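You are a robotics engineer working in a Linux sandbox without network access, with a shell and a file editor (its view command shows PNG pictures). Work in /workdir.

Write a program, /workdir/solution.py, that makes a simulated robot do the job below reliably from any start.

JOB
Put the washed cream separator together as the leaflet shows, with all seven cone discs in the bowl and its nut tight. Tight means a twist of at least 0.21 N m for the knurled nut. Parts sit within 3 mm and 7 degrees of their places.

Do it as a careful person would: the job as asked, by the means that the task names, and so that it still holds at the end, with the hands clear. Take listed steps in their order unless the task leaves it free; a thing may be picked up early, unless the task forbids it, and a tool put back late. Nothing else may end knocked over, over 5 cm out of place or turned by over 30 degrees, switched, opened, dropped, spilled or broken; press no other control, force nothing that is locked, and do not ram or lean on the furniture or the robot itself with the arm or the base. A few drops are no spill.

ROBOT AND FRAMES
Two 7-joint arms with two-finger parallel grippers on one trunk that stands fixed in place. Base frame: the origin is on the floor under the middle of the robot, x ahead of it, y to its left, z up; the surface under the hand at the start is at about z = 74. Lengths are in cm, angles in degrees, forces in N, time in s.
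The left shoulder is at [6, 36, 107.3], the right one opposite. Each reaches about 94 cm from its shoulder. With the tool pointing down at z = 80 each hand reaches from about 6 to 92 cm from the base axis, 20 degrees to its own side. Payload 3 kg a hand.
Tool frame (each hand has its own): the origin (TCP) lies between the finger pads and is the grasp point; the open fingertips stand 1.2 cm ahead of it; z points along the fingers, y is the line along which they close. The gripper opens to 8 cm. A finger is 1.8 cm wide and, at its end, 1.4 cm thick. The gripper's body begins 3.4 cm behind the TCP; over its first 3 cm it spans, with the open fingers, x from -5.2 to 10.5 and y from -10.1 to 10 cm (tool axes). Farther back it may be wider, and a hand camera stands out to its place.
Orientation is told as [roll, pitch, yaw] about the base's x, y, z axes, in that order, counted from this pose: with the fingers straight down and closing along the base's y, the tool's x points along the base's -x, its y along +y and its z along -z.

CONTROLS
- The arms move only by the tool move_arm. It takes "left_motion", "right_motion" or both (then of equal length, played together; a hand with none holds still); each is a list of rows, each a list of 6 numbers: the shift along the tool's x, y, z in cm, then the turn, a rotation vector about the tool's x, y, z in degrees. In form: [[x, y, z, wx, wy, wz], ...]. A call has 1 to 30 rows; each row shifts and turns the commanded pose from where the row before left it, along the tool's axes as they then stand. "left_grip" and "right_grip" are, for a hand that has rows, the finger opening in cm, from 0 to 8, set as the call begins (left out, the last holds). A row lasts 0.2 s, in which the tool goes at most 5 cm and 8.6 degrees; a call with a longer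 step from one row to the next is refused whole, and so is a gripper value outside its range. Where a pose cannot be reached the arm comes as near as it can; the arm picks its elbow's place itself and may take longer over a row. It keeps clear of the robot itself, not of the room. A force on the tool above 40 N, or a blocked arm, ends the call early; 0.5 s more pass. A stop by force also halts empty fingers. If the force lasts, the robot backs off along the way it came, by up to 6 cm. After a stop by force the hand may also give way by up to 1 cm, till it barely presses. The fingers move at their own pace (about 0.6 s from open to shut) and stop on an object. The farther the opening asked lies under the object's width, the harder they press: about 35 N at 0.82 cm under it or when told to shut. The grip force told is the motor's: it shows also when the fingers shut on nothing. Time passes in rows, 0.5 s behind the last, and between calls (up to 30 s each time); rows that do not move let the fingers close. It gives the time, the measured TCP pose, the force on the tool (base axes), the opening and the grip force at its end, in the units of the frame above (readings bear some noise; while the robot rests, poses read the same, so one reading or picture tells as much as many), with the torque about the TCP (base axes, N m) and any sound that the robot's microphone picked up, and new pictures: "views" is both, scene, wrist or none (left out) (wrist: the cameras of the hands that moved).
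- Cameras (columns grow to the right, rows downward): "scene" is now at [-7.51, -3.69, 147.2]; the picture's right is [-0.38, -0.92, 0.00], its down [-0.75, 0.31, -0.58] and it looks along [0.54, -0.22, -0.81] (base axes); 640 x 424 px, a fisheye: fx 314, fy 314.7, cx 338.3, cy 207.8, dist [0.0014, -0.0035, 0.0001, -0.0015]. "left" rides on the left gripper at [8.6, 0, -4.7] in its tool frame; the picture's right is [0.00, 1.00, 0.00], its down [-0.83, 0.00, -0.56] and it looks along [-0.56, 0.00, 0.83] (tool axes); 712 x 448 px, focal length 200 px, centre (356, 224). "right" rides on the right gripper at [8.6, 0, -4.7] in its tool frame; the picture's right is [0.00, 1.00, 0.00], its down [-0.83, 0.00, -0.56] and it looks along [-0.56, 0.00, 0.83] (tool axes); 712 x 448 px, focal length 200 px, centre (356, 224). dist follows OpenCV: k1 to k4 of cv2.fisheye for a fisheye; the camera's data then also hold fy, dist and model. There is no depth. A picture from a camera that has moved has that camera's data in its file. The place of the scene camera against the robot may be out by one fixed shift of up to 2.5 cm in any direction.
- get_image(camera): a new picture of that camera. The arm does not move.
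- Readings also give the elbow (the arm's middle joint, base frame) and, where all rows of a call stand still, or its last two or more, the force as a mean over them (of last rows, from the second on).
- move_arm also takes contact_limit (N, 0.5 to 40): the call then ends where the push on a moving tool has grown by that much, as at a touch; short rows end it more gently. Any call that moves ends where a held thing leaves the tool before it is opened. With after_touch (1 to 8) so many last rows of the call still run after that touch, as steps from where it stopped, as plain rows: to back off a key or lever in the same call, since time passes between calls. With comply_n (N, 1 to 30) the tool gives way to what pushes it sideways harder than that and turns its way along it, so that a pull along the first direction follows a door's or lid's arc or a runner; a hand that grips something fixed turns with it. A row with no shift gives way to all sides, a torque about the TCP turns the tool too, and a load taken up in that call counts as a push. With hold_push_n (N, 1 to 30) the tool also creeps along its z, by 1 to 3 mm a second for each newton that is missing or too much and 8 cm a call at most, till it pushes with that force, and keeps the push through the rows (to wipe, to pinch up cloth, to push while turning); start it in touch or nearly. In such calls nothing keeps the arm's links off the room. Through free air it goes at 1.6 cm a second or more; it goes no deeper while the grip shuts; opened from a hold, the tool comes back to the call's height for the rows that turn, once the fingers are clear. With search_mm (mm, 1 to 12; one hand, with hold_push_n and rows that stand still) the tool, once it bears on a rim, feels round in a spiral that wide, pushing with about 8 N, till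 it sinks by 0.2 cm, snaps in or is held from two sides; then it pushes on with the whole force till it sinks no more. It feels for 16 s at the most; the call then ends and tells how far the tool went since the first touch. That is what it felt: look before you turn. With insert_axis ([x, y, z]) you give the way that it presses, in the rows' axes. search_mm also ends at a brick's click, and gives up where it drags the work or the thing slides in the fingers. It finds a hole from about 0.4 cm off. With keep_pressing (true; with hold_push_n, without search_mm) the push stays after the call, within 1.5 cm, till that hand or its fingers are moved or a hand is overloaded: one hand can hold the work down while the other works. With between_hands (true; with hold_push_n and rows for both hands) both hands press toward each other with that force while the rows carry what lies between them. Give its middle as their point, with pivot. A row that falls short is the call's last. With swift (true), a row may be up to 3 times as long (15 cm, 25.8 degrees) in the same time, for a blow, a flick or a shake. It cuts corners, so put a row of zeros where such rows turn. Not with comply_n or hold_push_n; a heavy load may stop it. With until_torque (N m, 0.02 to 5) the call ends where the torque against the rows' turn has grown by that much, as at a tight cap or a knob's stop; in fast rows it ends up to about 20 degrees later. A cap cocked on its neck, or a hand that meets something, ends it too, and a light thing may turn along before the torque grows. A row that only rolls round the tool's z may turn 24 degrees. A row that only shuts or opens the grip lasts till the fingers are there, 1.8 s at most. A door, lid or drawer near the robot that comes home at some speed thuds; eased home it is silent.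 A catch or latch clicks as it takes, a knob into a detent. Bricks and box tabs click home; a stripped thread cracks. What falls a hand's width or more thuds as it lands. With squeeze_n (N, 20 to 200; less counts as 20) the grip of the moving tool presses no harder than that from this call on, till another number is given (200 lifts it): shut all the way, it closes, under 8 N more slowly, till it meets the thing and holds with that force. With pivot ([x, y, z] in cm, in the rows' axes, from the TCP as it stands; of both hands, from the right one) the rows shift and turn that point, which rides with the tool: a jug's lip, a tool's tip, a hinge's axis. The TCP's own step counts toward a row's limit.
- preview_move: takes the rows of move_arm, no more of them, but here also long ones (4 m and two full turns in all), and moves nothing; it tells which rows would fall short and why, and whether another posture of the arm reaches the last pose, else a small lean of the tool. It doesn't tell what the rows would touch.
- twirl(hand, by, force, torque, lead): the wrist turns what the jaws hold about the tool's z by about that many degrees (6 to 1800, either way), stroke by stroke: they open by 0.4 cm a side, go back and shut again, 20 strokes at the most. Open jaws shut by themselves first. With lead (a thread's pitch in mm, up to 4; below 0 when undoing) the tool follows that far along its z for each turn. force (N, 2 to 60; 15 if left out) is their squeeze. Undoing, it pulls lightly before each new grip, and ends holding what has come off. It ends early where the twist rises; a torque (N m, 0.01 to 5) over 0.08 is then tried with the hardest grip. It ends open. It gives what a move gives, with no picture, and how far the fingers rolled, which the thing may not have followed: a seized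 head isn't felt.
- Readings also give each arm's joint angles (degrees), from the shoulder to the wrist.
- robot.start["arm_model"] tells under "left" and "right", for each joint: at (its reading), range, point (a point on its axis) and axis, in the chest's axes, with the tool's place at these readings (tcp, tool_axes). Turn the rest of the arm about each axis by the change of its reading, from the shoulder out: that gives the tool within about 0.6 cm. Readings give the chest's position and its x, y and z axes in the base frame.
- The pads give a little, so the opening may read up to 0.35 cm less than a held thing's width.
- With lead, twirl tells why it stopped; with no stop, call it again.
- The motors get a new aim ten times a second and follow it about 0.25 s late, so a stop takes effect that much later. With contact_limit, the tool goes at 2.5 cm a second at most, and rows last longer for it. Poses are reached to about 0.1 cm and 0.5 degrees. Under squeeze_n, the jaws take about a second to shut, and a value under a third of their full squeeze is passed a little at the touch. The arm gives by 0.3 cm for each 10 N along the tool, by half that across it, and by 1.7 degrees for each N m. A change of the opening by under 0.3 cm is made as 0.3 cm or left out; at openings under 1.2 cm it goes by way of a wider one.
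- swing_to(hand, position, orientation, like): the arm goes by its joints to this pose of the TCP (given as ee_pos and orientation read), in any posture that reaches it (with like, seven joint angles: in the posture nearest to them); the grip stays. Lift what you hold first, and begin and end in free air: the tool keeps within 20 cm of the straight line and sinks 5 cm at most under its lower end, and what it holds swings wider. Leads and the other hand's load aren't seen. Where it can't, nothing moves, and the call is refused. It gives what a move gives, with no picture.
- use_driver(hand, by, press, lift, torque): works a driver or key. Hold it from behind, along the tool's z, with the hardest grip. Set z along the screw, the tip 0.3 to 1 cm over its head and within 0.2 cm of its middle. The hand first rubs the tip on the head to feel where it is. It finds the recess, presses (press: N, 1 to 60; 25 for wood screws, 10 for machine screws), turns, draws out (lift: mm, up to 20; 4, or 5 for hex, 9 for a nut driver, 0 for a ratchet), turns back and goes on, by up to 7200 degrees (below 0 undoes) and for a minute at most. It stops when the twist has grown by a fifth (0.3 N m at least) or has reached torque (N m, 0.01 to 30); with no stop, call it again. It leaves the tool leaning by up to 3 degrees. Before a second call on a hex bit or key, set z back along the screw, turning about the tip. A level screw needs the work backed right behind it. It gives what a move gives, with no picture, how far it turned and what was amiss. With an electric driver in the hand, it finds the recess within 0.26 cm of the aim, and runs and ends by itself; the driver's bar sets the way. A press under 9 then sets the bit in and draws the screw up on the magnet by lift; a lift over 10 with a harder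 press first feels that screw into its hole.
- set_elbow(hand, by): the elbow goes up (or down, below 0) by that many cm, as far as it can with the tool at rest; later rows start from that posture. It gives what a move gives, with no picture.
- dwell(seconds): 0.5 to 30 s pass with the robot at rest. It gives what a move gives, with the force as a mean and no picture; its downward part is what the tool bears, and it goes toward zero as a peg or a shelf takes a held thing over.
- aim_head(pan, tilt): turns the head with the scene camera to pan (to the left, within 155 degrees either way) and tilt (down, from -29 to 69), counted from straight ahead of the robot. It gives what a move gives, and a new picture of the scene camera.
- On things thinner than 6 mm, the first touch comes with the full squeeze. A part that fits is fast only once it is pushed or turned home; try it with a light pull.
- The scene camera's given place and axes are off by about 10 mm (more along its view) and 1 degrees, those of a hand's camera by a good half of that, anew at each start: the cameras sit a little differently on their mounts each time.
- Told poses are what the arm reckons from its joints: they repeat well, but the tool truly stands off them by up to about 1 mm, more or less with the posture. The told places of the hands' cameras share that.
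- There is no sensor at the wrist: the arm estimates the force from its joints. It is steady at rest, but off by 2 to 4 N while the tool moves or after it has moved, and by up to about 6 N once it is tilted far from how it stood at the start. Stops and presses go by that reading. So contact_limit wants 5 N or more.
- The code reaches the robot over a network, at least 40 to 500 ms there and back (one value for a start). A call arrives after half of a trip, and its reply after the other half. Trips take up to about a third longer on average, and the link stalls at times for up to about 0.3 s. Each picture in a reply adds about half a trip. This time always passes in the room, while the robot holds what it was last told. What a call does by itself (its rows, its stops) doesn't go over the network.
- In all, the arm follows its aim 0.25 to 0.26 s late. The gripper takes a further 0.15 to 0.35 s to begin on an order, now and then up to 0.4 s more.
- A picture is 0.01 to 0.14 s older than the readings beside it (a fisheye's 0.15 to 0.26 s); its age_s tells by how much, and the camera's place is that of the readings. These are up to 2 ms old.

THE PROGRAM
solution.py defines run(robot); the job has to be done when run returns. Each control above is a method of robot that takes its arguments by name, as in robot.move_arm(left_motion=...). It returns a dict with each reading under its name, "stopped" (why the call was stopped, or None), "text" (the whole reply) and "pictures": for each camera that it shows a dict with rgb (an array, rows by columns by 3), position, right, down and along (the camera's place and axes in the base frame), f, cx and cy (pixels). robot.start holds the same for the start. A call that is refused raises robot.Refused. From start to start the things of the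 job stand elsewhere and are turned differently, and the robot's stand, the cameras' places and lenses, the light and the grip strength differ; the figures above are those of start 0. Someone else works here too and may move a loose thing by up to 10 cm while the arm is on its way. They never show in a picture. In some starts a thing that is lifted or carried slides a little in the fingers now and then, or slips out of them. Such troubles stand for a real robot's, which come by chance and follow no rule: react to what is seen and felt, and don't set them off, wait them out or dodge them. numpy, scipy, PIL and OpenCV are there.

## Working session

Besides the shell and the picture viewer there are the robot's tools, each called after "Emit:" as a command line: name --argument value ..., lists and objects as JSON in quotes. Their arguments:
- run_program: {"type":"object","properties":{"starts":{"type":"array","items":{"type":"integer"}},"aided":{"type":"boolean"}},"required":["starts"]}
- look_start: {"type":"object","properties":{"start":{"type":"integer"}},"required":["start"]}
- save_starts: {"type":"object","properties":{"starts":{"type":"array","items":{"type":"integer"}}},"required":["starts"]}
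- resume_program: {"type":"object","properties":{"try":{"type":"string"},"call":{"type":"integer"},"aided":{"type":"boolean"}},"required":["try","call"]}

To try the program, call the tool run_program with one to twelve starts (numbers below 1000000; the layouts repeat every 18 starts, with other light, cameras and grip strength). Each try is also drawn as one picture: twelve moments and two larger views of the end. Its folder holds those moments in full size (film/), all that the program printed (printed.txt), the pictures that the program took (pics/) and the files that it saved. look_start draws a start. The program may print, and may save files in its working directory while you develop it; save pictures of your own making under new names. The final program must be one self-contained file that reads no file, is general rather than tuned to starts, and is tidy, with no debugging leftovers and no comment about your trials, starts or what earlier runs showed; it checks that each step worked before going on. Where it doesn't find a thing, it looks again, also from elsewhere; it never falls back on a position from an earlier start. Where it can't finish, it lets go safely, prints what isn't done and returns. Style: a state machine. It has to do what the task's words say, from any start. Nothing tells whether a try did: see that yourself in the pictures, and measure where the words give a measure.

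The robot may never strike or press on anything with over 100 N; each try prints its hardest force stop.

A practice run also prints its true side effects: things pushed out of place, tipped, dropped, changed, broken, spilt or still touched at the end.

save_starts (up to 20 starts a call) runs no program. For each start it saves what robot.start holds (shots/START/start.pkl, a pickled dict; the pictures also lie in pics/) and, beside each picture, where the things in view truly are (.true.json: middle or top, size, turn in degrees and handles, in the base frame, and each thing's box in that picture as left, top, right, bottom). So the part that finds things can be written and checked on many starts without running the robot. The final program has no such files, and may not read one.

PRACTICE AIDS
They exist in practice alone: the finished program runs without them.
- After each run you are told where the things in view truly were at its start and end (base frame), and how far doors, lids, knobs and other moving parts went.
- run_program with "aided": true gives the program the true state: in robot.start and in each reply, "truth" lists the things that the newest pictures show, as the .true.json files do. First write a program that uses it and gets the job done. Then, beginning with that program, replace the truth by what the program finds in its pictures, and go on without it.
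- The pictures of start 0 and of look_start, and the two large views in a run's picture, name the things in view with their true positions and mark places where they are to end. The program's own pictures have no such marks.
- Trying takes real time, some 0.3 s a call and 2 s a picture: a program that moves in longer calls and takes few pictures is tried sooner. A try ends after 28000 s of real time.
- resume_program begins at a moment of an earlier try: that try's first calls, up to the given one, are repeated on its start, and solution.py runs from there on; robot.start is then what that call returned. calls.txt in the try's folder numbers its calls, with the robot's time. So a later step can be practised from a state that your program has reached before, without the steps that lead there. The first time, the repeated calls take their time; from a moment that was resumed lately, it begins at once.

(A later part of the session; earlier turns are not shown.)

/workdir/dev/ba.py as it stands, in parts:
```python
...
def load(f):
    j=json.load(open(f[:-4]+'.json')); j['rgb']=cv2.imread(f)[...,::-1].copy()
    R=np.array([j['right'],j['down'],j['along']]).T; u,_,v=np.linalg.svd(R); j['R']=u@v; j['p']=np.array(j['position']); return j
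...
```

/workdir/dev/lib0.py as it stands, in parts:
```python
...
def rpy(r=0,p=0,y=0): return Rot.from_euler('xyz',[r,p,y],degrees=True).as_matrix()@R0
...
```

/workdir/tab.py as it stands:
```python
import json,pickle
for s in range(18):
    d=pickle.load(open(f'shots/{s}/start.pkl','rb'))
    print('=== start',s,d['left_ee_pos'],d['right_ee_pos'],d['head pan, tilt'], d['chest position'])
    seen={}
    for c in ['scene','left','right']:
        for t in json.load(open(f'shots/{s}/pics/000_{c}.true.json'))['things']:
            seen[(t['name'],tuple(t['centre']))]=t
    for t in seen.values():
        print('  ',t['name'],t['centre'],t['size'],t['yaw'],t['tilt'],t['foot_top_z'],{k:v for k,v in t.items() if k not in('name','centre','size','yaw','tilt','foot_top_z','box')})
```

```bash
cd /workdir && cat dev/fit0.py && cat dev/t3.py && cat dev/tour.py && cat dev/mont.py
```

```text
import sys; sys.path.insert(0,'/workdir/dev')
from vis0 import *
class Shape:
    def __init__(s,outline,lines=()):
        s.o=np.array([p[:2] for p in outline],float); s.rim=[i for i,p in enumerate(outline) if len(p)>2]
        s.lines=np.array(lines,float).reshape(-1,2,3)
    def hides(s,P,eye,margin=.12):
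        D=eye-P; D=D/np.linalg.norm(D,axis=1,keepdims=True)
        a=s.o; b=np.roll(s.o,-1,0); dr=(b-a)[:,0]; dz=(b-a)[:,1]; dz=np.where(abs(dz)<1e-3,1e-3,dz)
        k=dr/dz; r0=a[:,0]+k*(P[:,2:]-a[:,1]); kd=k*D[:,2:]
        A=(D[:,:2]**2).sum(1,keepdims=True)-kd**2; B=(P[:,:2]*D[:,:2]).sum(1,keepdims=True)-r0*kd; C=(P[:,:2]**2).sum(1,keepdims=True)-r0**2
        disc=B*B-A*C; root=np.sqrt(np.maximum(disc,0)); hit=np.zeros(len(P),bool); A=np.where(abs(A)<1e-12,1e-12,A)
        for t in ((-B-root)/A,(-B+root)/A):
            w=(P[:,2:]+t*D[:,2:]-a[:,1])/dz
            hit|=((disc>0)&(t>margin)&(w>=0)&(w<=1)).any(1)
        return hit
    def features(s,eye,gap=.3):
        P=[];T=[];I=[]
        for i in s.rim:
            r,z=s.o[i]; a=np.linspace(0,2*np.pi,int(np.clip(2*np.pi*r/gap,16,90)),endpoint=False)
            P.append(np.c_[r*np.cos(a),r*np.sin(a),0*a+z]); T.append(np.c_[-np.sin(a),np.cos(a),0*a]); I.append(np.c_[0*a+i,0*a+i,0*a])
        rho=np.hypot(*eye[:2]); ph=np.arctan2(eye[1],eye[0]); n=len(s.o)
        for i in range(n):
            (r0,z0),(r1,z1)=s.o[i],s.o[(i+1)%n]
            if z1-z0<.35 or r0+r1==0: continue
            c=(r0+(r1-r0)/(z1-z0)*(eye[2]-z0))/max(rho,1e-6)
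            if abs(c)>.9: continue
            m=max(1,int(np.hypot(r1-r0,z1-z0)*rho/np.linalg.norm(eye)/gap)); w=(np.arange(m)+.5)/m
            for a in (ph-np.arccos(c),ph+np.arccos(c)):
                p0=np.array([r0*np.cos(a),r0*np.sin(a),z0]);p1=np.array([r1*np.cos(a),r1*np.sin(a),z1])
                P.append(p0+w[:,None]*(p1-p0)+[.003*np.cos(a),.003*np.sin(a),0]);T.append(np.tile(p1-p0,(m,1)));I.append(np.c_[0*w+i,0*w+(i+1)%n,w])
        for p0,p1 in s.lines:
            m=max(2,int(np.linalg.norm(p1-p0)/gap)); w=(np.arange(m)+.5)/m
            P.append(p0+w[:,None]*(p1-p0));T.append(np.tile(p1-p0,(m,1)));I.append(np.c_[0*w-1,0*w-1,w])
        P,T,I=map(np.vstack,(P,T,I)); k=~s.hides(P,eye)
        return P[k],T[k],I[k]
def square(h,z):
    c=[(h,h,z),(-h,h,z),(-h,-h,z),(h,-h,z)]; return [(c[i],c[i-1]) for i in range(4)]
E = 1
SH=dict(
 drive=Shape([(0,0.6),(5.8,.6),(4.9,4.4),(4.9,4.9),(5,4.9),(5,6.6,E),(4.5,6.6,E),(4.5,5.8,E),(.92,5.8),(.92,6,E),(0,6)]),
 base=Shape([(0,0),(2.4,0),(2.4,.7),(3.3,.75,E),(3.3,1.3,E),(2.45,1.3),(2.45,1.7,E),(1.15,3.2,E),(.75,3.2),(.75,8.9),(.56,9.2,E),(0,9.2)]),
 disc=Shape([(2.5,0),(2.7,.2,E),(1.3,1.7,E),(.9,1.7,E)]),
 neck=Shape([(2.5,0),(2.7,.2,E),(1.2,1.7,E),(1.2,2.6,E),(.87,2.6,E),(.87,1.7)]),
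 hood=Shape([(3.0,0,E),(3.0,3.4,E),(1.6,4.9,E),(1.4,4.9),(1.4,6.1,E),(.8,6.1,E),(.8,5.6),(2.8,3.3),(2.8,0)]),
 ring=Shape([(3,0),(3,.5,E),(2.5,.5,E),(2.5,0)]),
 nut=Shape([(1.35,0,E),(1.35,1.4,E),(.8,1.4,E),(.8,0)]),
 float=Shape([(0,0),(2.5,0.1,E),(2.5,1.5,E),(0,1.6)]),
 milk=Shape([(5.4,0,E),(5.4,.9,E),(5,.9),(5,5.7,E),(4.7,5.7,E),(4.7,1),(3.7,1),(3.7,3,),(3.6,3,E),(3.6,.8)]),
 cream=Shape([(5.4,0,E),(5.4,.9,E),(5,.9),(5,4.4,E),(4.7,4.4,E),(4.7,1),(3.7,1),(2.7,3),(2.5,3,E),(3.6,.8)]),
 chamber=Shape([(5.4,0,E),(5.4,.9,E),(5,.9),(5,3.4,E),(4.7,3.4,E),(4.7,1,E),(.56,1,E),(.56,.6)]),
 vat=Shape([(5.4,0,E),(5.4,.9,E),(5,.9),(6.9,3.6,E),(6.9,6.2,E),(6.6,6.2,E),(6.6,3.7),(4.7,1.1,E),(1,1.1),(1,2.2,E),(.6,2.2,E),(.6,.6)]),
 stopper=Shape([(0,0),(.8,0.2),(.4,.6),(.4,4.5),(.85,4.6,E),(.85,6.3,E),(0,6.4)]),
)
class Part:
    def __init__(s,kind,p,yaw=0): s.kind=kind; s.p=np.array(p,float); s.p0=s.p.copy(); s.R=turn([0,0,np.radians(yaw)]); s.sig=np.array([.04,.04,.02])
def grads(v):
    if not hasattr(v,'gx'): v.gx=cv2.Scharr(v.im,cv2.CV_32F,1,0)/32; v.gy=cv2.Scharr(v.im,cv2.CV_32F,0,1)/32
def measure(v,part,reach,others=()):
    grads(v); sh=SH[part.kind]
    L,T,I=sh.features(part.R.T@(v.p-part.p)); P=L@part.R.T+part.p; T=T@part.R.T
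    k=(P-v.p)@v.R[:,2]>2
    for o in others:
        if o is not part and np.linalg.norm(o.p-part.p)<25: k&=~SH[o.kind].hides((P-o.p)@o.R,o.R.T@(v.p-o.p))
    u=v.project(P); k&=sample(v.free,u)>.99; k&=(u>5).all(1)&(u<[706,442]).all(1)
    L,P,T,I,u=L[k],P[k],T[k],I[k],u[k]
    if not len(P): return None
    t=v.project(P+.01*T)-u; t/=np.linalg.norm(t,axis=1,keepdims=True); n=np.c_[-t[:,1],t[:,0]]
    s=np.arange(-np.ceil(reach*2)-1,np.ceil(reach*2)+1.1)/2; U=u[:,None]+s[None,:,None]*n[:,None]
    gx,gy=sample(v.gx,U),sample(v.gy,U)
    g=np.linalg.norm(gx*n[:,0,None,None]+gy*n[:,1,None,None],axis=2); gt=np.linalg.norm(gx*t[:,0,None,None]+gy*t[:,1,None,None],axis=2)
    c=g[:,1:-1]; ok=(c>=g[:,:-2])&(c>g[:,2:])&(c>2*gt[:,1:-1])&(c>3)
    sc=ok*c/(c+25)*np.exp(-.5*(s[1:-1]/reach)**2); j=sc.argmax(1); i=np.arange(len(j))
    a,b,c=g[i,j],g[i,j+1],g[i,j+2]; d=s[j+1]+.25*(a-c)/np.minimum(a-2*b+c,-1e-6); w=ok[i,j]*b/(b+12)
    d=np.where(w>0,d,0)
    Q=(P-v.p)@v.R; gc=v.f/Q[:,2:]*np.c_[n,-(n*Q[:,:2]).sum(1)/Q[:,2]]
    return dict(L=L,P=P,Q=Q,gc=gc,gw=gc@v.R.T,d=d,w=w,I=I,u=u,n=n)
def bundle(views,parts,mounts,reach,shapes=(),dmax=32,jit=None,soft=None):
    ix={};n=0;sig=[];off=[]
    def add(key,sg,o):
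        nonlocal n; ix[key]=n; n+=len(sg); sig.extend(sg); off.extend(o)
    for m in mounts: add(id(m),[1,1,1,.02,.02,.02],np.zeros(6))
    for p in parts: add(id(p),np.r_[p.sig,.1],np.r_[p.p0-p.p,0])
    for k in shapes:
        sh=SH[k]
        if not hasattr(sh,'o0'): sh.o0=sh.o.copy()
        add(k,[.15]*sh.o.size,(sh.o0-sh.o).ravel())
    if jit:
        for v in views:
            if not hasattr(v,'j'): v.j=np.zeros(6)
            add(id(v),[jit[0]]*3+[jit[1]]*3,-v.j)
    H=np.diag(1/np.array(sig)**2); b=H@np.array(off); rs=[]
    for v in views:
        for p in parts:
            if np.linalg.norm(p.p-v.p)>dmax: continue
            m=measure(v,p,reach,parts)
            if m is None: continue
            J=np.zeros((len(m['d']),n)); i=ix[id(p)]; J[:,i:i+3]=m['gw']; J[:,i+3]=np.cross(m['P']-p.p,m['gw'])[:,2]*(m['I'][:,0]<0)
            if id(v.mount) in ix: i=ix[id(v.mount)]; J[:,i:i+3]=-m['gc']; J[:,i+3:i+6]=-np.cross(m['Q'],m['gc'])
            if jit: i=ix[id(v)]; J[:,i:i+3]=-m['gw']; J[:,i+3:i+6]=-np.cross(m['P']-v.p,m['gw'])
            if p.kind in shapes:
                gl=m['gw']@p.R; gr=(gl[:,:2]*m['L'][:,:2]).sum(1)/np.hypot(*m['L'][:,:2].T); r=np.nonzero(m['I'][:,0]>=0)[0]; I=m['I'][r]
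                for col,ww in ((0,1-I[:,2]),(1,I[:,2])):
                    c=ix[p.kind]+2*I[:,col].astype(int); J[r,c]+=gr[r]*ww; J[r,c+1]+=gl[r,2]*ww
            w=m['w']/(1+(m['d']/(soft or max(.5,reach/3)))**2)
            H+=J.T@(J*w[:,None]); b+=J.T@(w*m['d']); rs.append(m['d'][m['w']>0])
    x=np.linalg.solve(H,b)
    for m in mounts: i=ix[id(m)]; m.shift+=m.turn@x[i:i+3]; m.turn=m.turn@turn(x[i+3:i+6])
    for p in parts: i=ix[id(p)]; p.p+=x[i:i+3]; p.R=turn([0,0,x[i+3]])@p.R
    for k in shapes: SH[k].o+=x[ix[k]:ix[k]+SH[k].o.size].reshape(-1,2)
    if jit:
        for v in views: i=ix[id(v)]; v.j+=x[i:i+6]; v.p0=v.p0+x[i:i+3]; v.R0=turn(x[i+3:i+6])@v.R0
    rs=np.concatenate(rs); return len(rs),np.median(abs(rs)).round(3)
def overlay(v,parts,centre,rad,size=360):
    u=v.project(np.array(centre)); h=rad*v.f/((np.array(centre)-v.p)@v.R[:,2]); s=size/(2*h)
    A=np.array([[-s,0,size/2+s*u[0]],[0,-s,size/2+s*u[1]]]); im=cv2.warpAffine(v.rgb,A,(size,size),flags=cv2.INTER_CUBIC)
    for p in parts:
        L,T,I=SH[p.kind].features(p.R.T@(v.p-p.p))
        for q in v.project(L@p.R.T+p.p)@A[:,:2].T+A[:,2]:
            if 0<=q[0]<size-1 and 0<=q[1]<size-1: im[int(q[1]):int(q[1])+2,int(q[0]):int(q[0])+2]=(0,255,0)
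    return im
def sheet(ims,c,f='/workdir/pics/m.png'):
    ims=list(ims)
    while len(ims)%c: ims.append(0*ims[0])
    cv2.imwrite(f,np.vstack([np.hstack(ims[i:i+c]) for i in range(0,len(ims),c)])[...,::-1])
import sys; sys.path.insert(0,'dev')
from fit0 import *
import pickle
np.set_printoptions(precision=3,suppress=True,linewidth=160)
M=Mount([.72,-.33,-.72,0,-.5,.5]); ML=Mount()
F=sorted(glob.glob('runs/005_start1/pics/*right.png')); F4=sorted(glob.glob('runs/004_start1/pics/*right.png')); L=sorted(glob.glob('runs/005_start1/pics/*left.png'))
VS=[View(f,M) for f in F[2:3]+F[4:]+F4[7:]]; VL=[View(f,ML) for f in L]
T=json.load(open('shots/1/pics/000_scene.true.json'))['things']
K={'bowl base':'base','rubber ring':'ring','cone disc':'disc','necked disc':'neck','bowl hood':'hood','milk spout':'milk','cream spout':'cream','float chamber':'chamber','float':'float','milk vat':'vat'}
parts=[]
for t in T:
    p=np.r_[t['centre'][:2],t['foot_top_z'][0]]
    if 'spout' in t['name']: p[:2]-=2.5*np.array([np.cos(np.radians(t['yaw'])),np.sin(np.radians(t['yaw']))])
    parts.append(Part(K[t['name']],p,t['yaw']))
d=Part('drive',[56,-1.95,74]); d.sig[:2]=1; parts.append(d)
for r in (3,2,2): print(bundle(VS,parts,[M],r),M.vec())
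for r in (12,10,8,6,5,4,3,2): print(bundle(VL,parts,[ML],r,dmax=45),ML.vec())
n=Part('nut',np.r_[VL[6].at((495.5-(1698-1428)/1.7,303.5-(770-680)/1.7),75.4)[:2],74]); n.sig[:2]=1; parts.append(n)
n=Part('stopper',np.r_[VL[1].at((495.5-(1045-952)/1.7,303.5-(532-340)/1.7),76.6)[:2],76.5]); n.sig[:2]=1; parts.append(n)
for r in (5,4,3,3): bundle(VL,parts[-2:],[],r)
for r in (3,2,2,1.5,1.5,1.5): print(bundle(VS+VL,parts,[M,ML],r,list(SH)),M.vec(),ML.vec())
for r in (2,1.5,1.5,1.5): print(bundle(VS+VL,parts,[M,ML],r,list(SH),jit=(.05,.002)),M.vec(),ML.vec())
for v in VS+VL: print(v.name[-13:],v.p,v.j[:3],np.degrees(v.j[3:]))
for k,s in SH.items(): print(k,' '.join(f'({r:.2f},{z:.2f})'+('*' if i in s.rim else '') for i,(r,z) in enumerate(s.o)))
print([(p.kind,p.p.round(2).tolist()) for p in parts[-3:]])
pickle.dump((parts,SH,M,ML,{v.name:(v.p0,v.R0) for v in VS+VL}),open('dev/s1.pkl','wb'))
def run(robot):
    b=Bot(robot)
    for (x,p,yl,yr) in ((44,20,28,-22),(44,20,4,-46),(62,3,4,-46),(62,3,28,-22)):
        R=rpy(0,p,0); rows={}
        for h,y in (('left',yl),('right',yr)): rows[h]=b.rows(*b.pose(h),np.array([x,y,108])-R@CAM,R)
        n=max(map(len,rows.values()))+1
        b.last=robot.move_arm(views='wrist',**{h+'_motion':r+[[0]*6]*(n-len(r)) for h,r in rows.items()})
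        if b.last['stopped']: print(b.last['stopped'])
    if abs(robot.start['left_ee_pos'][0]-53.95)<.3:
        for rows in ([[10,0,0,0,0,0],[0,0,10,0,0,90]],[[-25,0,0,0,0,0],[30,0,0,0,0,0],[0,0,0,0,0,-170]]):
            r=robot.preview_move(left_motion=rows); print({k:v for k,v in r.items() if k!='text'})
import sys,cv2,numpy as np,glob,argparse,os
a=argparse.ArgumentParser();a.add_argument('files',nargs='+');a.add_argument('-c',type=int,default=2);a.add_argument('-r',action='store_true');a.add_argument('-s',type=float,default=1);a.add_argument('-o',default='pics/m.png');a.add_argument('--crop',type=int,nargs=4)
a=a.parse_args()
ims=[]
for f in a.files:
    im=cv2.imread(f)
    if a.crop: im=im[a.crop[1]:a.crop[3],a.crop[0]:a.crop[2]]
    if a.r: im=im[::-1,::-1]
    im=cv2.resize(np.ascontiguousarray(im),None,fx=a.s,fy=a.s,interpolation=cv2.INTER_CUBIC if a.s>1 else cv2.INTER_AREA)
    cv2.putText(im,os.path.basename(f)[:-4],(3,12),0,0.45,(0,255,0),1)
    ims.append(im)
while len(ims)%a.c: ims.append(np.zeros_like(ims[0]))
cv2.imwrite(a.o,np.vstack([np.hstack(ims[i:i+a.c]) for i in range(0,len(ims),a.c)]))
```

```bash
cd /workdir && ls runs/013_start18/pics && cut -c1-600 runs/013_start18/printed.txt | head; python3 tab.py | head -60; cat shots/0/pics/000_scene.true.json | head -c 900
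```

```text
000_left.json
000_left.png
000_right.json
000_right.png
000_scene.json
000_scene.png
001_left.json
001_left.png
001_right.json
001_right.png
002_left.json
002_left.png
002_right.json
002_right.png
003_left.json
003_left.png
003_right.json
003_right.png
005_left.json
005_left.png
005_right.json
005_right.png
{'stopped': None, 'every row is in reach': '', 'truth': [{'name': 'bowl base', 'centre': [80.5, -8.8, 78.6], 'size': [6.6, 6.6, 9.2], 'yaw': 111.0, 'tilt': 0, 'foot_top_z': [74.0, 83.2]}, {'name': 'rubber ring', 'centre': [77.5, 14.2, 76.1], 'size': [6.0, 6.0, 0.5], 'yaw': -61.0, 'tilt': 0, 'foot_top_z': [75.9, 76.4]}, {'name': 'cone disc', 'centre': [64.1, 23.9, 77.0], 'size': [5.4, 5.4, 1.7], 'yaw': -108.0, 'tilt': 0, 'foot_top_z': [76.1, 77.8]}, {'name': 'cone disc', 'centre': [61.8, 17.0, 77.0], 'size': [5.4, 5.4, 1.7], 'yaw': -108.0, 'tilt': 0, 'foot_top_z': [76.1, 77.8]}, {'name': 'cone 
{'stopped': None, 'left hand would fall short': 'row 1, 2, 3 (row 1: the arm is stretched; short by 11.9 cm and 0.0 degrees; another posture of the arm reaches the last pose)', 'truth': [{'name': 'bowl base', 'centre': [80.5, -8.8, 78.6], 'size': [6.6, 6.6, 9.2], 'yaw': 111.0, 'tilt': 0, 'foot_top_z': [74.0, 83.2]}, {'name': 'rubber ring', 'centre': [77.5, 14.2, 76.1], 'size': [6.0, 6.0, 0.5], 'yaw': -61.0, 'tilt': 0, 'foot_top_z': [75.9, 76.4]}, {'name': 'cone disc', 'centre': [64.1, 23.9, 77.0], 'size': [5.4, 5.4, 1.7], 'yaw': -108.0, 'tilt': 0, 'foot_top_z': [76.1, 77.8]}, {'name': 'cone di
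=== start 0 [53.95, 26.02, 111.61] [55.93, -17.65, 103.52] [-22.5, 54.3] [-0.0, -0.0, 107.3]
   bowl base [80.5, -8.8, 78.6] [6.6, 6.6, 9.2] 111.0 0 [74.0, 83.2] {}
   rubber ring [77.5, 14.2, 76.1] [6.0, 6.0, 0.5] -61.0 0 [75.9, 76.4] {}
   cone disc [64.1, 23.9, 77.0] [5.4, 5.4, 1.7] -108.0 0 [76.1, 77.8] {}
   cone disc [61.8, 17.0, 77.0] [5.4, 5.4, 1.7] -108.0 0 [76.1, 77.8] {}
   cone disc [59.5, 10.2, 77.0] [5.4, 5.4, 1.7] -108.0 0 [76.1, 77.8] {}
   cone disc [57.3, 3.4, 77.0] [5.4, 5.4, 1.7] -108.0 0 [76.1, 77.8] {}
   cone disc [56.8, 26.3, 77.0] [5.4, 5.4, 1.7] -108.0 0 [76.1, 77.8] {}
   cone disc [54.6, 19.4, 77.0] [5.4, 5.4, 1.7] -108.0 0 [76.1, 77.8] {}
   cone disc [52.3, 12.6, 77.0] [5.4, 5.4, 1.7] -108.0 0 [76.1, 77.8] {}
   necked disc [50.1, 5.7, 77.4] [5.4, 5.4, 2.6] -108.0 0 [76.1, 78.7] {}
   bowl hood [59.2, 36.0, 77.0] [6.4, 6.4, 6.1] 12.0 0 [74.0, 80.1] {}
   milk spout [76.2, -28.6, 76.8] [15.8, 10.8, 5.7] -152.0 0 [74.0, 79.7] {}
   cream spout [57.3, -28.6, 76.2] [15.8, 10.8, 4.4] -104.0 0 [74.0, 78.4] {}
   float chamber [62.6, -48.4, 75.7] [10.8, 10.8, 3.4] 15.0 0 [74.0, 77.4] {}
   float [44.6, -14.8, 74.8] [5.0, 5.0, 1.6] -1.0 0 [74.0, 75.6] {}
   milk vat [83.7, -47.9, 77.1] [13.8, 13.8, 6.2] -72.0 0 [74.0, 80.2] {}
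=== start 1 [61.27, 32.98, 107.12] [56.18, -17.65, 105.3] [5.3, 52.0] [0.0, 0.0, 107.3]
   bowl base [45.5, -3.4, 78.6] [6.6, 6.6, 9.2] 160.0 0 [74.0, 83.2] {}
   rubber ring [67.6, 22.8, 76.1] [6.0, 6.0, 0.5] -99.0 0 [75.9, 76.4] {}
   cone disc [52.8, 32.0, 77.0] [5.4, 5.4, 1.7] -89.0 0 [76.1, 77.8] {}
   cone disc [52.9, 24.8, 77.0] [5.4, 5.4, 1.7] -89.0 0 [76.1, 77.8] {}
   cone disc [53.0, 17.6, 77.0] [5.4, 5.4, 1.7] -89.0 0 [76.1, 77.8] {}
   cone disc [53.1, 10.4, 77.0] [5.4, 5.4, 1.7] -89.0 0 [76.1, 77.8] {}
   cone disc [45.2, 31.9, 77.0] [5.4, 5.4, 1.7] -89.0 0 [76.1, 77.8] {}
   cone disc [45.3, 24.7, 77.0] [5.4, 5.4, 1.7] -89.0 0 [76.1, 77.8] {}
   cone disc [45.4, 17.5, 77.0] [5.4, 5.4, 1.7] -89.0 0 [76.1, 77.8] {}
   necked disc [45.5, 10.3, 77.4] [5.4, 5.4, 2.6] -89.0 0 [76.1, 78.7] {}
   bowl hood [63.7, 40.6, 77.0] [6.4, 6.4, 6.1] -91.0 0 [74.0, 80.1] {}
   milk spout [62.7, -20.6, 76.8] [15.8, 10.8, 5.7] -139.0 0 [74.0, 79.7] {}
   cream spout [48.4, -20.9, 76.2] [15.8, 10.8, 4.4] -123.0 0 [74.0, 78.4] {}
   float chamber [57.7, -37.7, 75.7] [10.8, 10.8, 3.4] 90.0 0 [74.0, 77.4] {}
   float [69.7, -2.1, 74.8] [5.0, 5.0, 1.6] 68.0 0 [74.0, 75.6] {}
   milk vat [74.0, -42.3, 77.1] [13.8, 13.8, 6.2] -112.0 0 [74.0, 80.2] {}
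=== start 2 [57.94, 31.65, 110.01] [56.61, -20.12, 101.11] [-6.4, 50.5] [-0.01, 0.02, 107.29]
   bowl base [54.6, -5.7, 78.6] [6.6, 6.6, 9.2] 171.0 0 [74.0, 83.2] {}
   rubber ring [78.6, 19.3, 76.1] [6.0, 6.0, 0.5] -64.0 0 [75.9, 76.4] {}
   cone disc [64.2, 33.7, 77.0] [5.4, 5.4, 1.7] -89.0 0 [76.1, 77.8] {}
   cone disc [64.4, 26.5, 77.0] [5.4, 5.4, 1.7] -89.0 0 [76.1, 77.8] {}
   cone disc [64.6, 19.3, 77.0] [5.4, 5.4, 1.7] -89.0 0 [76.1, 77.8] {}
   cone disc [64.7, 12.1, 77.0] [5.4, 5.4, 1.7] -89.0 0 [76.1, 77.8] {}
   cone disc [56.6, 33.6, 77.0] [5.4, 5.4, 1.7] -89.0 0 [76.1, 77.8] {}
   cone disc [56.8, 26.4, 77.0] [5.4, 5.4, 1.7] -89.0 0 [76.1, 77.8] {}
   cone disc [57.0, 19.2, 77.0] [5.4, 5.4, 1.7] -89.0 0 [76.1, 77.8] {}
   necked disc [57.1, 12.0, 77.4] [5.4, 5.4, 2.6] -89.0 0 [76.1, 78.7] {}
   bowl hood [57.9, 44.5, 77.0] [6.4, 6.4, 6.1] -35.0 0 [74.0, 80.1] {}
   milk spout [78.3, -21.1, 76.8] [15.8, 10.8, 5.7] 76.0 0 [74.0, 79.7] {}
   cream spout [59.5, -25.4, 76.2] [15.8, 10.8, 4.4] -140.0 0 [74.0, 78.4] {}
   float chamber [61.9, -47.6, 75.7] [10.8, 10.8, 3.4] 88.0 0 [74.0, 77.4] {}
   float [47.8, 9.9, 74.8] [5.0, 5.0, 1.6] 87.0 0 [74.0, 75.6] {}
   milk vat [78.6, -42.3, 77.1] [13.8, 13.8, 6.2] 79.0 0 [74.0, 80.2] {}
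=== start 3 [54.77, 27.93, 107.09] [56.07, -11.55, 110.92] [-25.7, 68.8] [-0.01, 0.0, 107.29]
   bowl base [65.6, 2.8, 78.6] [6.6, 6.6, 9.2] 129.0 0 [74.0, 83.2] {}
   rubber ring [63.7, 22.3, 76.1] [6.0, 6.0, 0.5] -89.0 0 [75.9, 76.4] {}
   cone disc [47.5, 39.0, 77.0] [5.4, 5.4, 1.7] -85.0 0 [76.1, 77.8] {}
   cone disc [48.1, 31.9, 77.0] [5.4, 5.4, 1.7] -85.0 0 [76.1, 77.8] {}
   cone disc [48.7, 24.7, 77.0] [5.4, 5.4, 1.7] -85.0 0 [76.1, 77.8] {}
   cone disc [49.3, 17.5, 77.0] [5.4, 5.4, 1.7] -85.0 0 [76.1, 77.8] {}
   cone disc [39.9, 38.4, 77.0] [5.4, 5.4, 1.7] -85.0 0 [76.1, 77.8] {}
   cone disc [40.5, 31.2, 77.0] [5.4, 5.4, 1.7] -85.0 0 [76.1, 77.8] {}
{"time_s": 0.0, "things": [{"name": "bowl base", "centre": [80.5, -8.8, 78.6], "size": [6.6, 6.6, 9.2], "yaw": 111.0, "tilt": 0, "foot_top_z": [74.0, 83.2], "box": [247, 113, 266, 139]}, {"name": "rubber ring", "centre": [77.5, 14.2, 76.1], "size": [6.0, 6.0, 0.5], "yaw": -61.0, "tilt": 0, "foot_top_z": [75.9, 76.4], "box": [186, 149, 202, 164]}, {"name": "cone disc", "centre": [64.1, 23.9, 77.0], "size": [5.4, 5.4, 1.7], "yaw": -108.0, "tilt": 0, "foot_top_z": [76.1, 77.8], "box": [162, 187, 177, 202]}, {"name": "cone disc", "centre": [61.8, 17.0, 77.0], "size": [5.4, 5.4, 1.7], "yaw": -108.0, "tilt": 0, "foot_top_z": [76.1, 77.8], "box": [182, 186, 197, 200]}, {"name": "cone disc", "centre": [59.5, 10.2, 77.0], "size": [5.4, 5.4, 1.7], "yaw": -108.0, "tilt": 0, "foot_top_z": [76.1, 77.8], "box": [203, 184, 220, 197]}, {"name": "cone disc", "centre": [57.3, 3.4, 77.0], "size": [5.4, 5.4Traceback (most recent call last):
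  File "/workdir/tab.py", line 10, in <module>
    print('  ',t['name'],t['centre'],t['size'],t['yaw'],t['tilt'],t['foot_top_z'],{k:v for k,v in t.items() if k not in('name','centre','size','yaw','tilt','foot_top_z','box')})
    ~~~~~^^^^^^^^^^^^^^^^^^^^^^^^^^^^^^^^^^^^^^^^^^^^^^^^^^^^^^^^^^^^^^^^^^^^^^^^^^^^^^^^^^^^^^^^^^^^^^^^^^^^^^^^^^^^^^^^^^^^^^^^^^^^^^^^^^^^^^^^^^^^^^^^^^^^^^^^^^^^^^^^^^^^^^^^
BrokenPipeError: [Errno 32] Broken pipe
```

```bash
cd /workdir && python3 dev/mont.py runs/013_start18/pics/00[1-9]*_{left,right}.png -c 2 -r && ls runs/013_start18/pics/*.png
```

```text
runs/013_start18/pics/000_left.png
runs/013_start18/pics/000_right.png
runs/013_start18/pics/000_scene.png
runs/013_start18/pics/001_left.png
runs/013_start18/pics/001_right.png
runs/013_start18/pics/002_left.png
runs/013_start18/pics/002_right.png
runs/013_start18/pics/003_left.png
runs/013_start18/pics/003_right.png
runs/013_start18/pics/005_left.png
runs/013_start18/pics/005_right.png
```

View /workdir/pics/m.png

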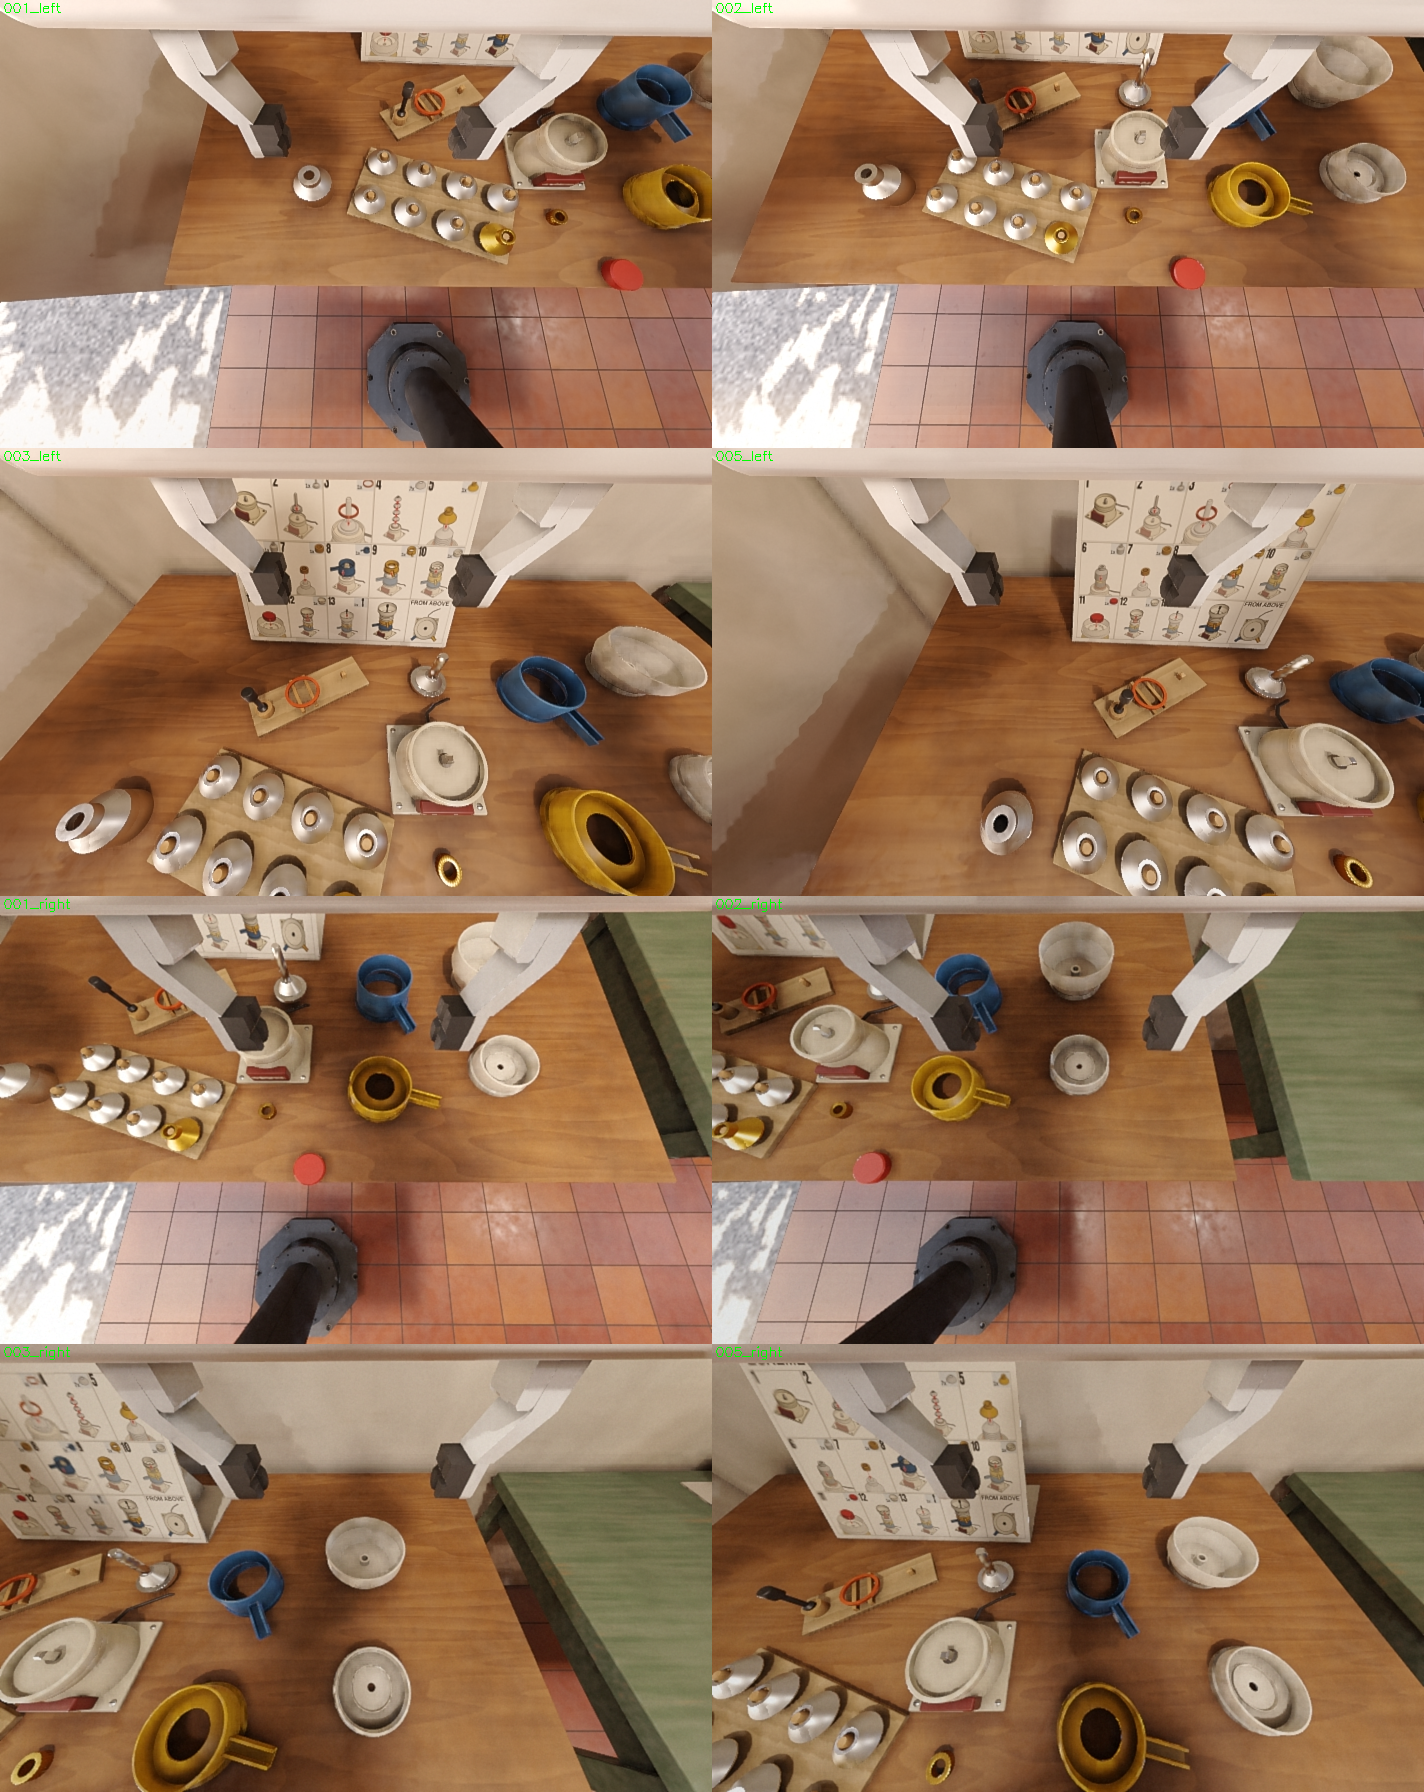

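```bash
cd /workdir && python3 dev/mont.py runs/013_start*/pics/003_left.png -c 3 -r -s 0.7
```

```text
(no output)
```

View /workdir/pics/m.png

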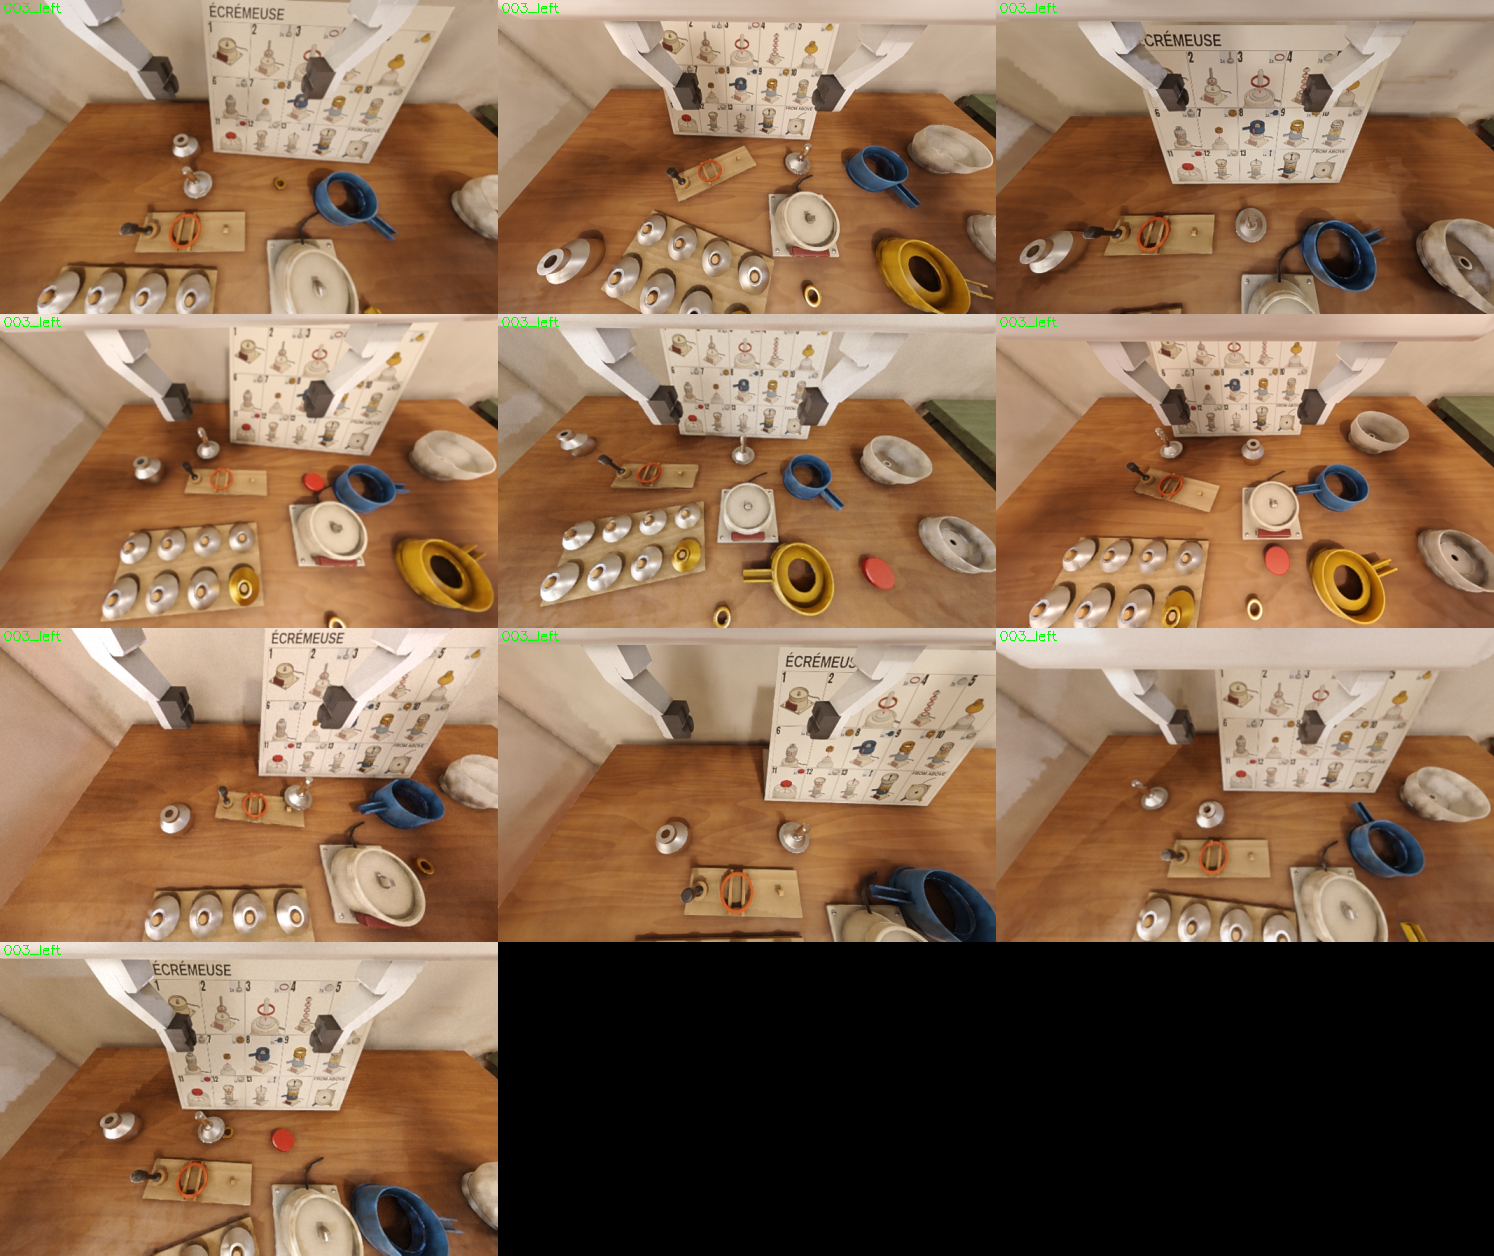

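```bash
cd /workdir && cat > /tmp/a.py <<'E'
import pickle,numpy as np,sys
sys.path.insert(0,'dev')
from lib0 import *
np.set_printoptions(precision=3,suppress=True,linewidth=200)
for n in range(0,18,2):
    s=pickle.load(open(f'shots/{n}/start.pkl','rb')); o=[]
    for h in('left','right'):
        p=s['pictures'][h]; R=rpy(*s[h+'_orientation'])
        o+=[R.T@(np.array(p['position'])-s[h+'_ee_pos']),R.T@np.array(p['along']),round(p['f'],1),p['cx'],p['cy']]
    print(n,*o)
print([k for k in p],p['position'],p['right'],s['left_ee_pos'],s['left_orientation'])
print(s['arm_model']['left'])
E
python3 /tmp/a.py; head -c 600 runs/011_start1/calls.txt; ls -la --time-style=full-iso runs/013_start{17,18,21,22}/printed.txt; ls runs/013_start17 runs/013_start2[16]/pics/*png | tr '\n' ' '
```

```text
0 [ 8.62 -0.09 -4.77] [-0.562  0.     0.827] 199.8 356.0 224.0 [ 8.49  0.   -4.77] [-0.562 -0.     0.827] 199.8 356.0 224.0
2 [ 8.56  -0.112 -4.75 ] [-0.563 -0.001  0.827] 199.8 356.0 224.0 [ 8.52  0.07 -4.75] [-0.562  0.001  0.827] 199.8 356.0 224.0
4 [ 8.528 -0.072 -4.795] [-0.563 -0.003  0.827] 199.8 356.0 224.0 [ 8.56   0.085 -4.76 ] [-0.563 -0.003  0.827] 199.8 356.0 224.0
6 [ 8.52 -0.09 -4.76] [-0.561 -0.     0.828] 199.8 356.0 224.0 [ 8.59  0.1  -4.77] [-0.561  0.     0.828] 199.8 356.0 224.0
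8 [ 8.53  0.09 -4.77] [-0.563 -0.002  0.826] 199.8 356.0 224.0 [ 8.66 -0.02 -4.78] [-0.564 -0.001  0.826] 199.8 356.0 224.0
10 [ 8.596 -0.097 -4.745] [-0.563  0.001  0.827] 199.8 356.0 224.0 [ 8.468  0.075 -4.755] [-0.563  0.001  0.826] 199.8 356.0 224.0
12 [ 8.58  0.1  -4.76] [-0.562 -0.001  0.827] 199.8 356.0 224.0 [ 8.628 -0.025 -4.775] [-0.561 -0.002  0.828] 199.8 356.0 224.0
14 [ 8.6   0.09 -4.75] [-0.562 -0.001  0.828] 199.8 356.0 224.0 [ 8.57  -0.105 -4.8  ] [-0.561 -0.001  0.828] 199.8 356.0 224.0
16 [ 8.607 -0.07  -4.76 ] [-0.563  0.001  0.826] 199.8 356.0 224.0 [ 8.52  0.07 -4.77] [-0.563  0.001  0.827] 199.8 356.0 224.0
['position', 'right', 'down', 'along', 'f', 'cx', 'cy', 'age_s', 'rgb'] [ 47.63 -12.02 114.75] [-0.001  1.     0.001] [46.7, 24.67, 103.2] [0.0, 0.2, 0.0]
{'at': [7.28, -19.03, 8.04, 144.88, 3.28, 54.19, 12.94], 'range': [[-164.0, 164.0], [-99.0, 99.0], [-164.0, 164.0], [6.0, 174.0], [-164.0, 164.0], [-33.0, 179.0], [-209.0, 119.0]], 'point': [[6.0, 36.0, 0.0], [6.0, 36.0, 0.0], [-4.22, 37.31, 29.87], [3.29, 35.18, 32.54], [38.18, 26.66, 16.64], [38.18, 26.66, 16.64], [46.73, 24.68, 5.92]], 'axis': [[0.0, 0.0, -1.0], [0.1267, 0.9919, 0.0], [0.3235, -0.0413, -0.9453], [0.2566, 0.9654, 0.0456], [-0.7886, 0.1819, 0.5875], [0.2242, 0.9745, -0.0008], [0.003, 0.0001, 1.0]], 'slides': [False, False, False, False, False, False, False], 'tcp': [46.7, 24.68, -4.08], 'tool_axes': [[-1.0, 0.0002, 0.003], [0.0002, 1.0, -0.0001], [-0.003, -0.0001, -1.0]]}
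1 1.6 s move_arm
2 4.7 s move_arm
3 8.6 s move_arm
4 9.8 s move_arm
5 11.8 s move_arm
6 13.4 s move_arm
7 13.5 s get_image
8 15.5 s move_arm
9 15.7 s get_image
10 17.6 s move_arm
11 17.8 s get_image
12 18.1 s get_image
13 19.0 s move_arm
14 21.2 s move_arm
15 21.4 s get_image
16 23.1 s move_arm
17 24.8 s move_arm
18 26.5 s move_arm
19 28.1 s move_arm
20 29.8 s move_arm
21 30.0 s get_image
22 32.0 s move_arm
23 33.1 s move_arm
24 33.2 s get_image
25 34.5 s dwell
26 38.6 s move_arm
27 40.9 s move_arm
28 41.8 s move_arm
29 43.2 s move_arm
30 44.1 s move_arm
31 44.3 s get_image
32 45.3 s move_arm
-rw-r--r-- 1 agent agent    0 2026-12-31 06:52:28.344367554 +0000 runs/013_start17/printed.txt
-rw-r--r-- 1 agent agent 4518 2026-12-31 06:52:04.770085352 +0000 runs/013_start18/printed.txt
-rw-r--r-- 1 agent agent    0 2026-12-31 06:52:27.943233917 +0000 runs/013_start21/printed.txt
-rw-r--r-- 1 agent agent    0 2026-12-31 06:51:08.805441033 +0000 runs/013_start22/printed.txt
runs/013_start21/pics/000_left.png runs/013_start21/pics/000_right.png runs/013_start21/pics/000_scene.png runs/013_start21/pics/001_left.png runs/013_start21/pics/001_right.png runs/013_start21/pics/002_left.png runs/013_start21/pics/002_right.png runs/013_start21/pics/003_left.png runs/013_start21/pics/003_right.png runs/013_start21/pics/005_left.png runs/013_start21/pics/005_right.png runs/013_start26/pics/000_left.png runs/013_start26/pics/000_right.png runs/013_start26/pics/000_scene.png runs/013_start26/pics/001_left.png runs/013_start26/pics/001_right.png runs/013_start26/pics/002_left.png runs/013_start26/pics/002_right.png runs/013_start26/pics/003_left.png runs/013_start26/pics/003_right.png runs/013_start26/pics/005_left.png runs/013_start26/pics/005_right.png  runs/013_start17: calls.txt film film.png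 pics printed.txt solution.py 
```

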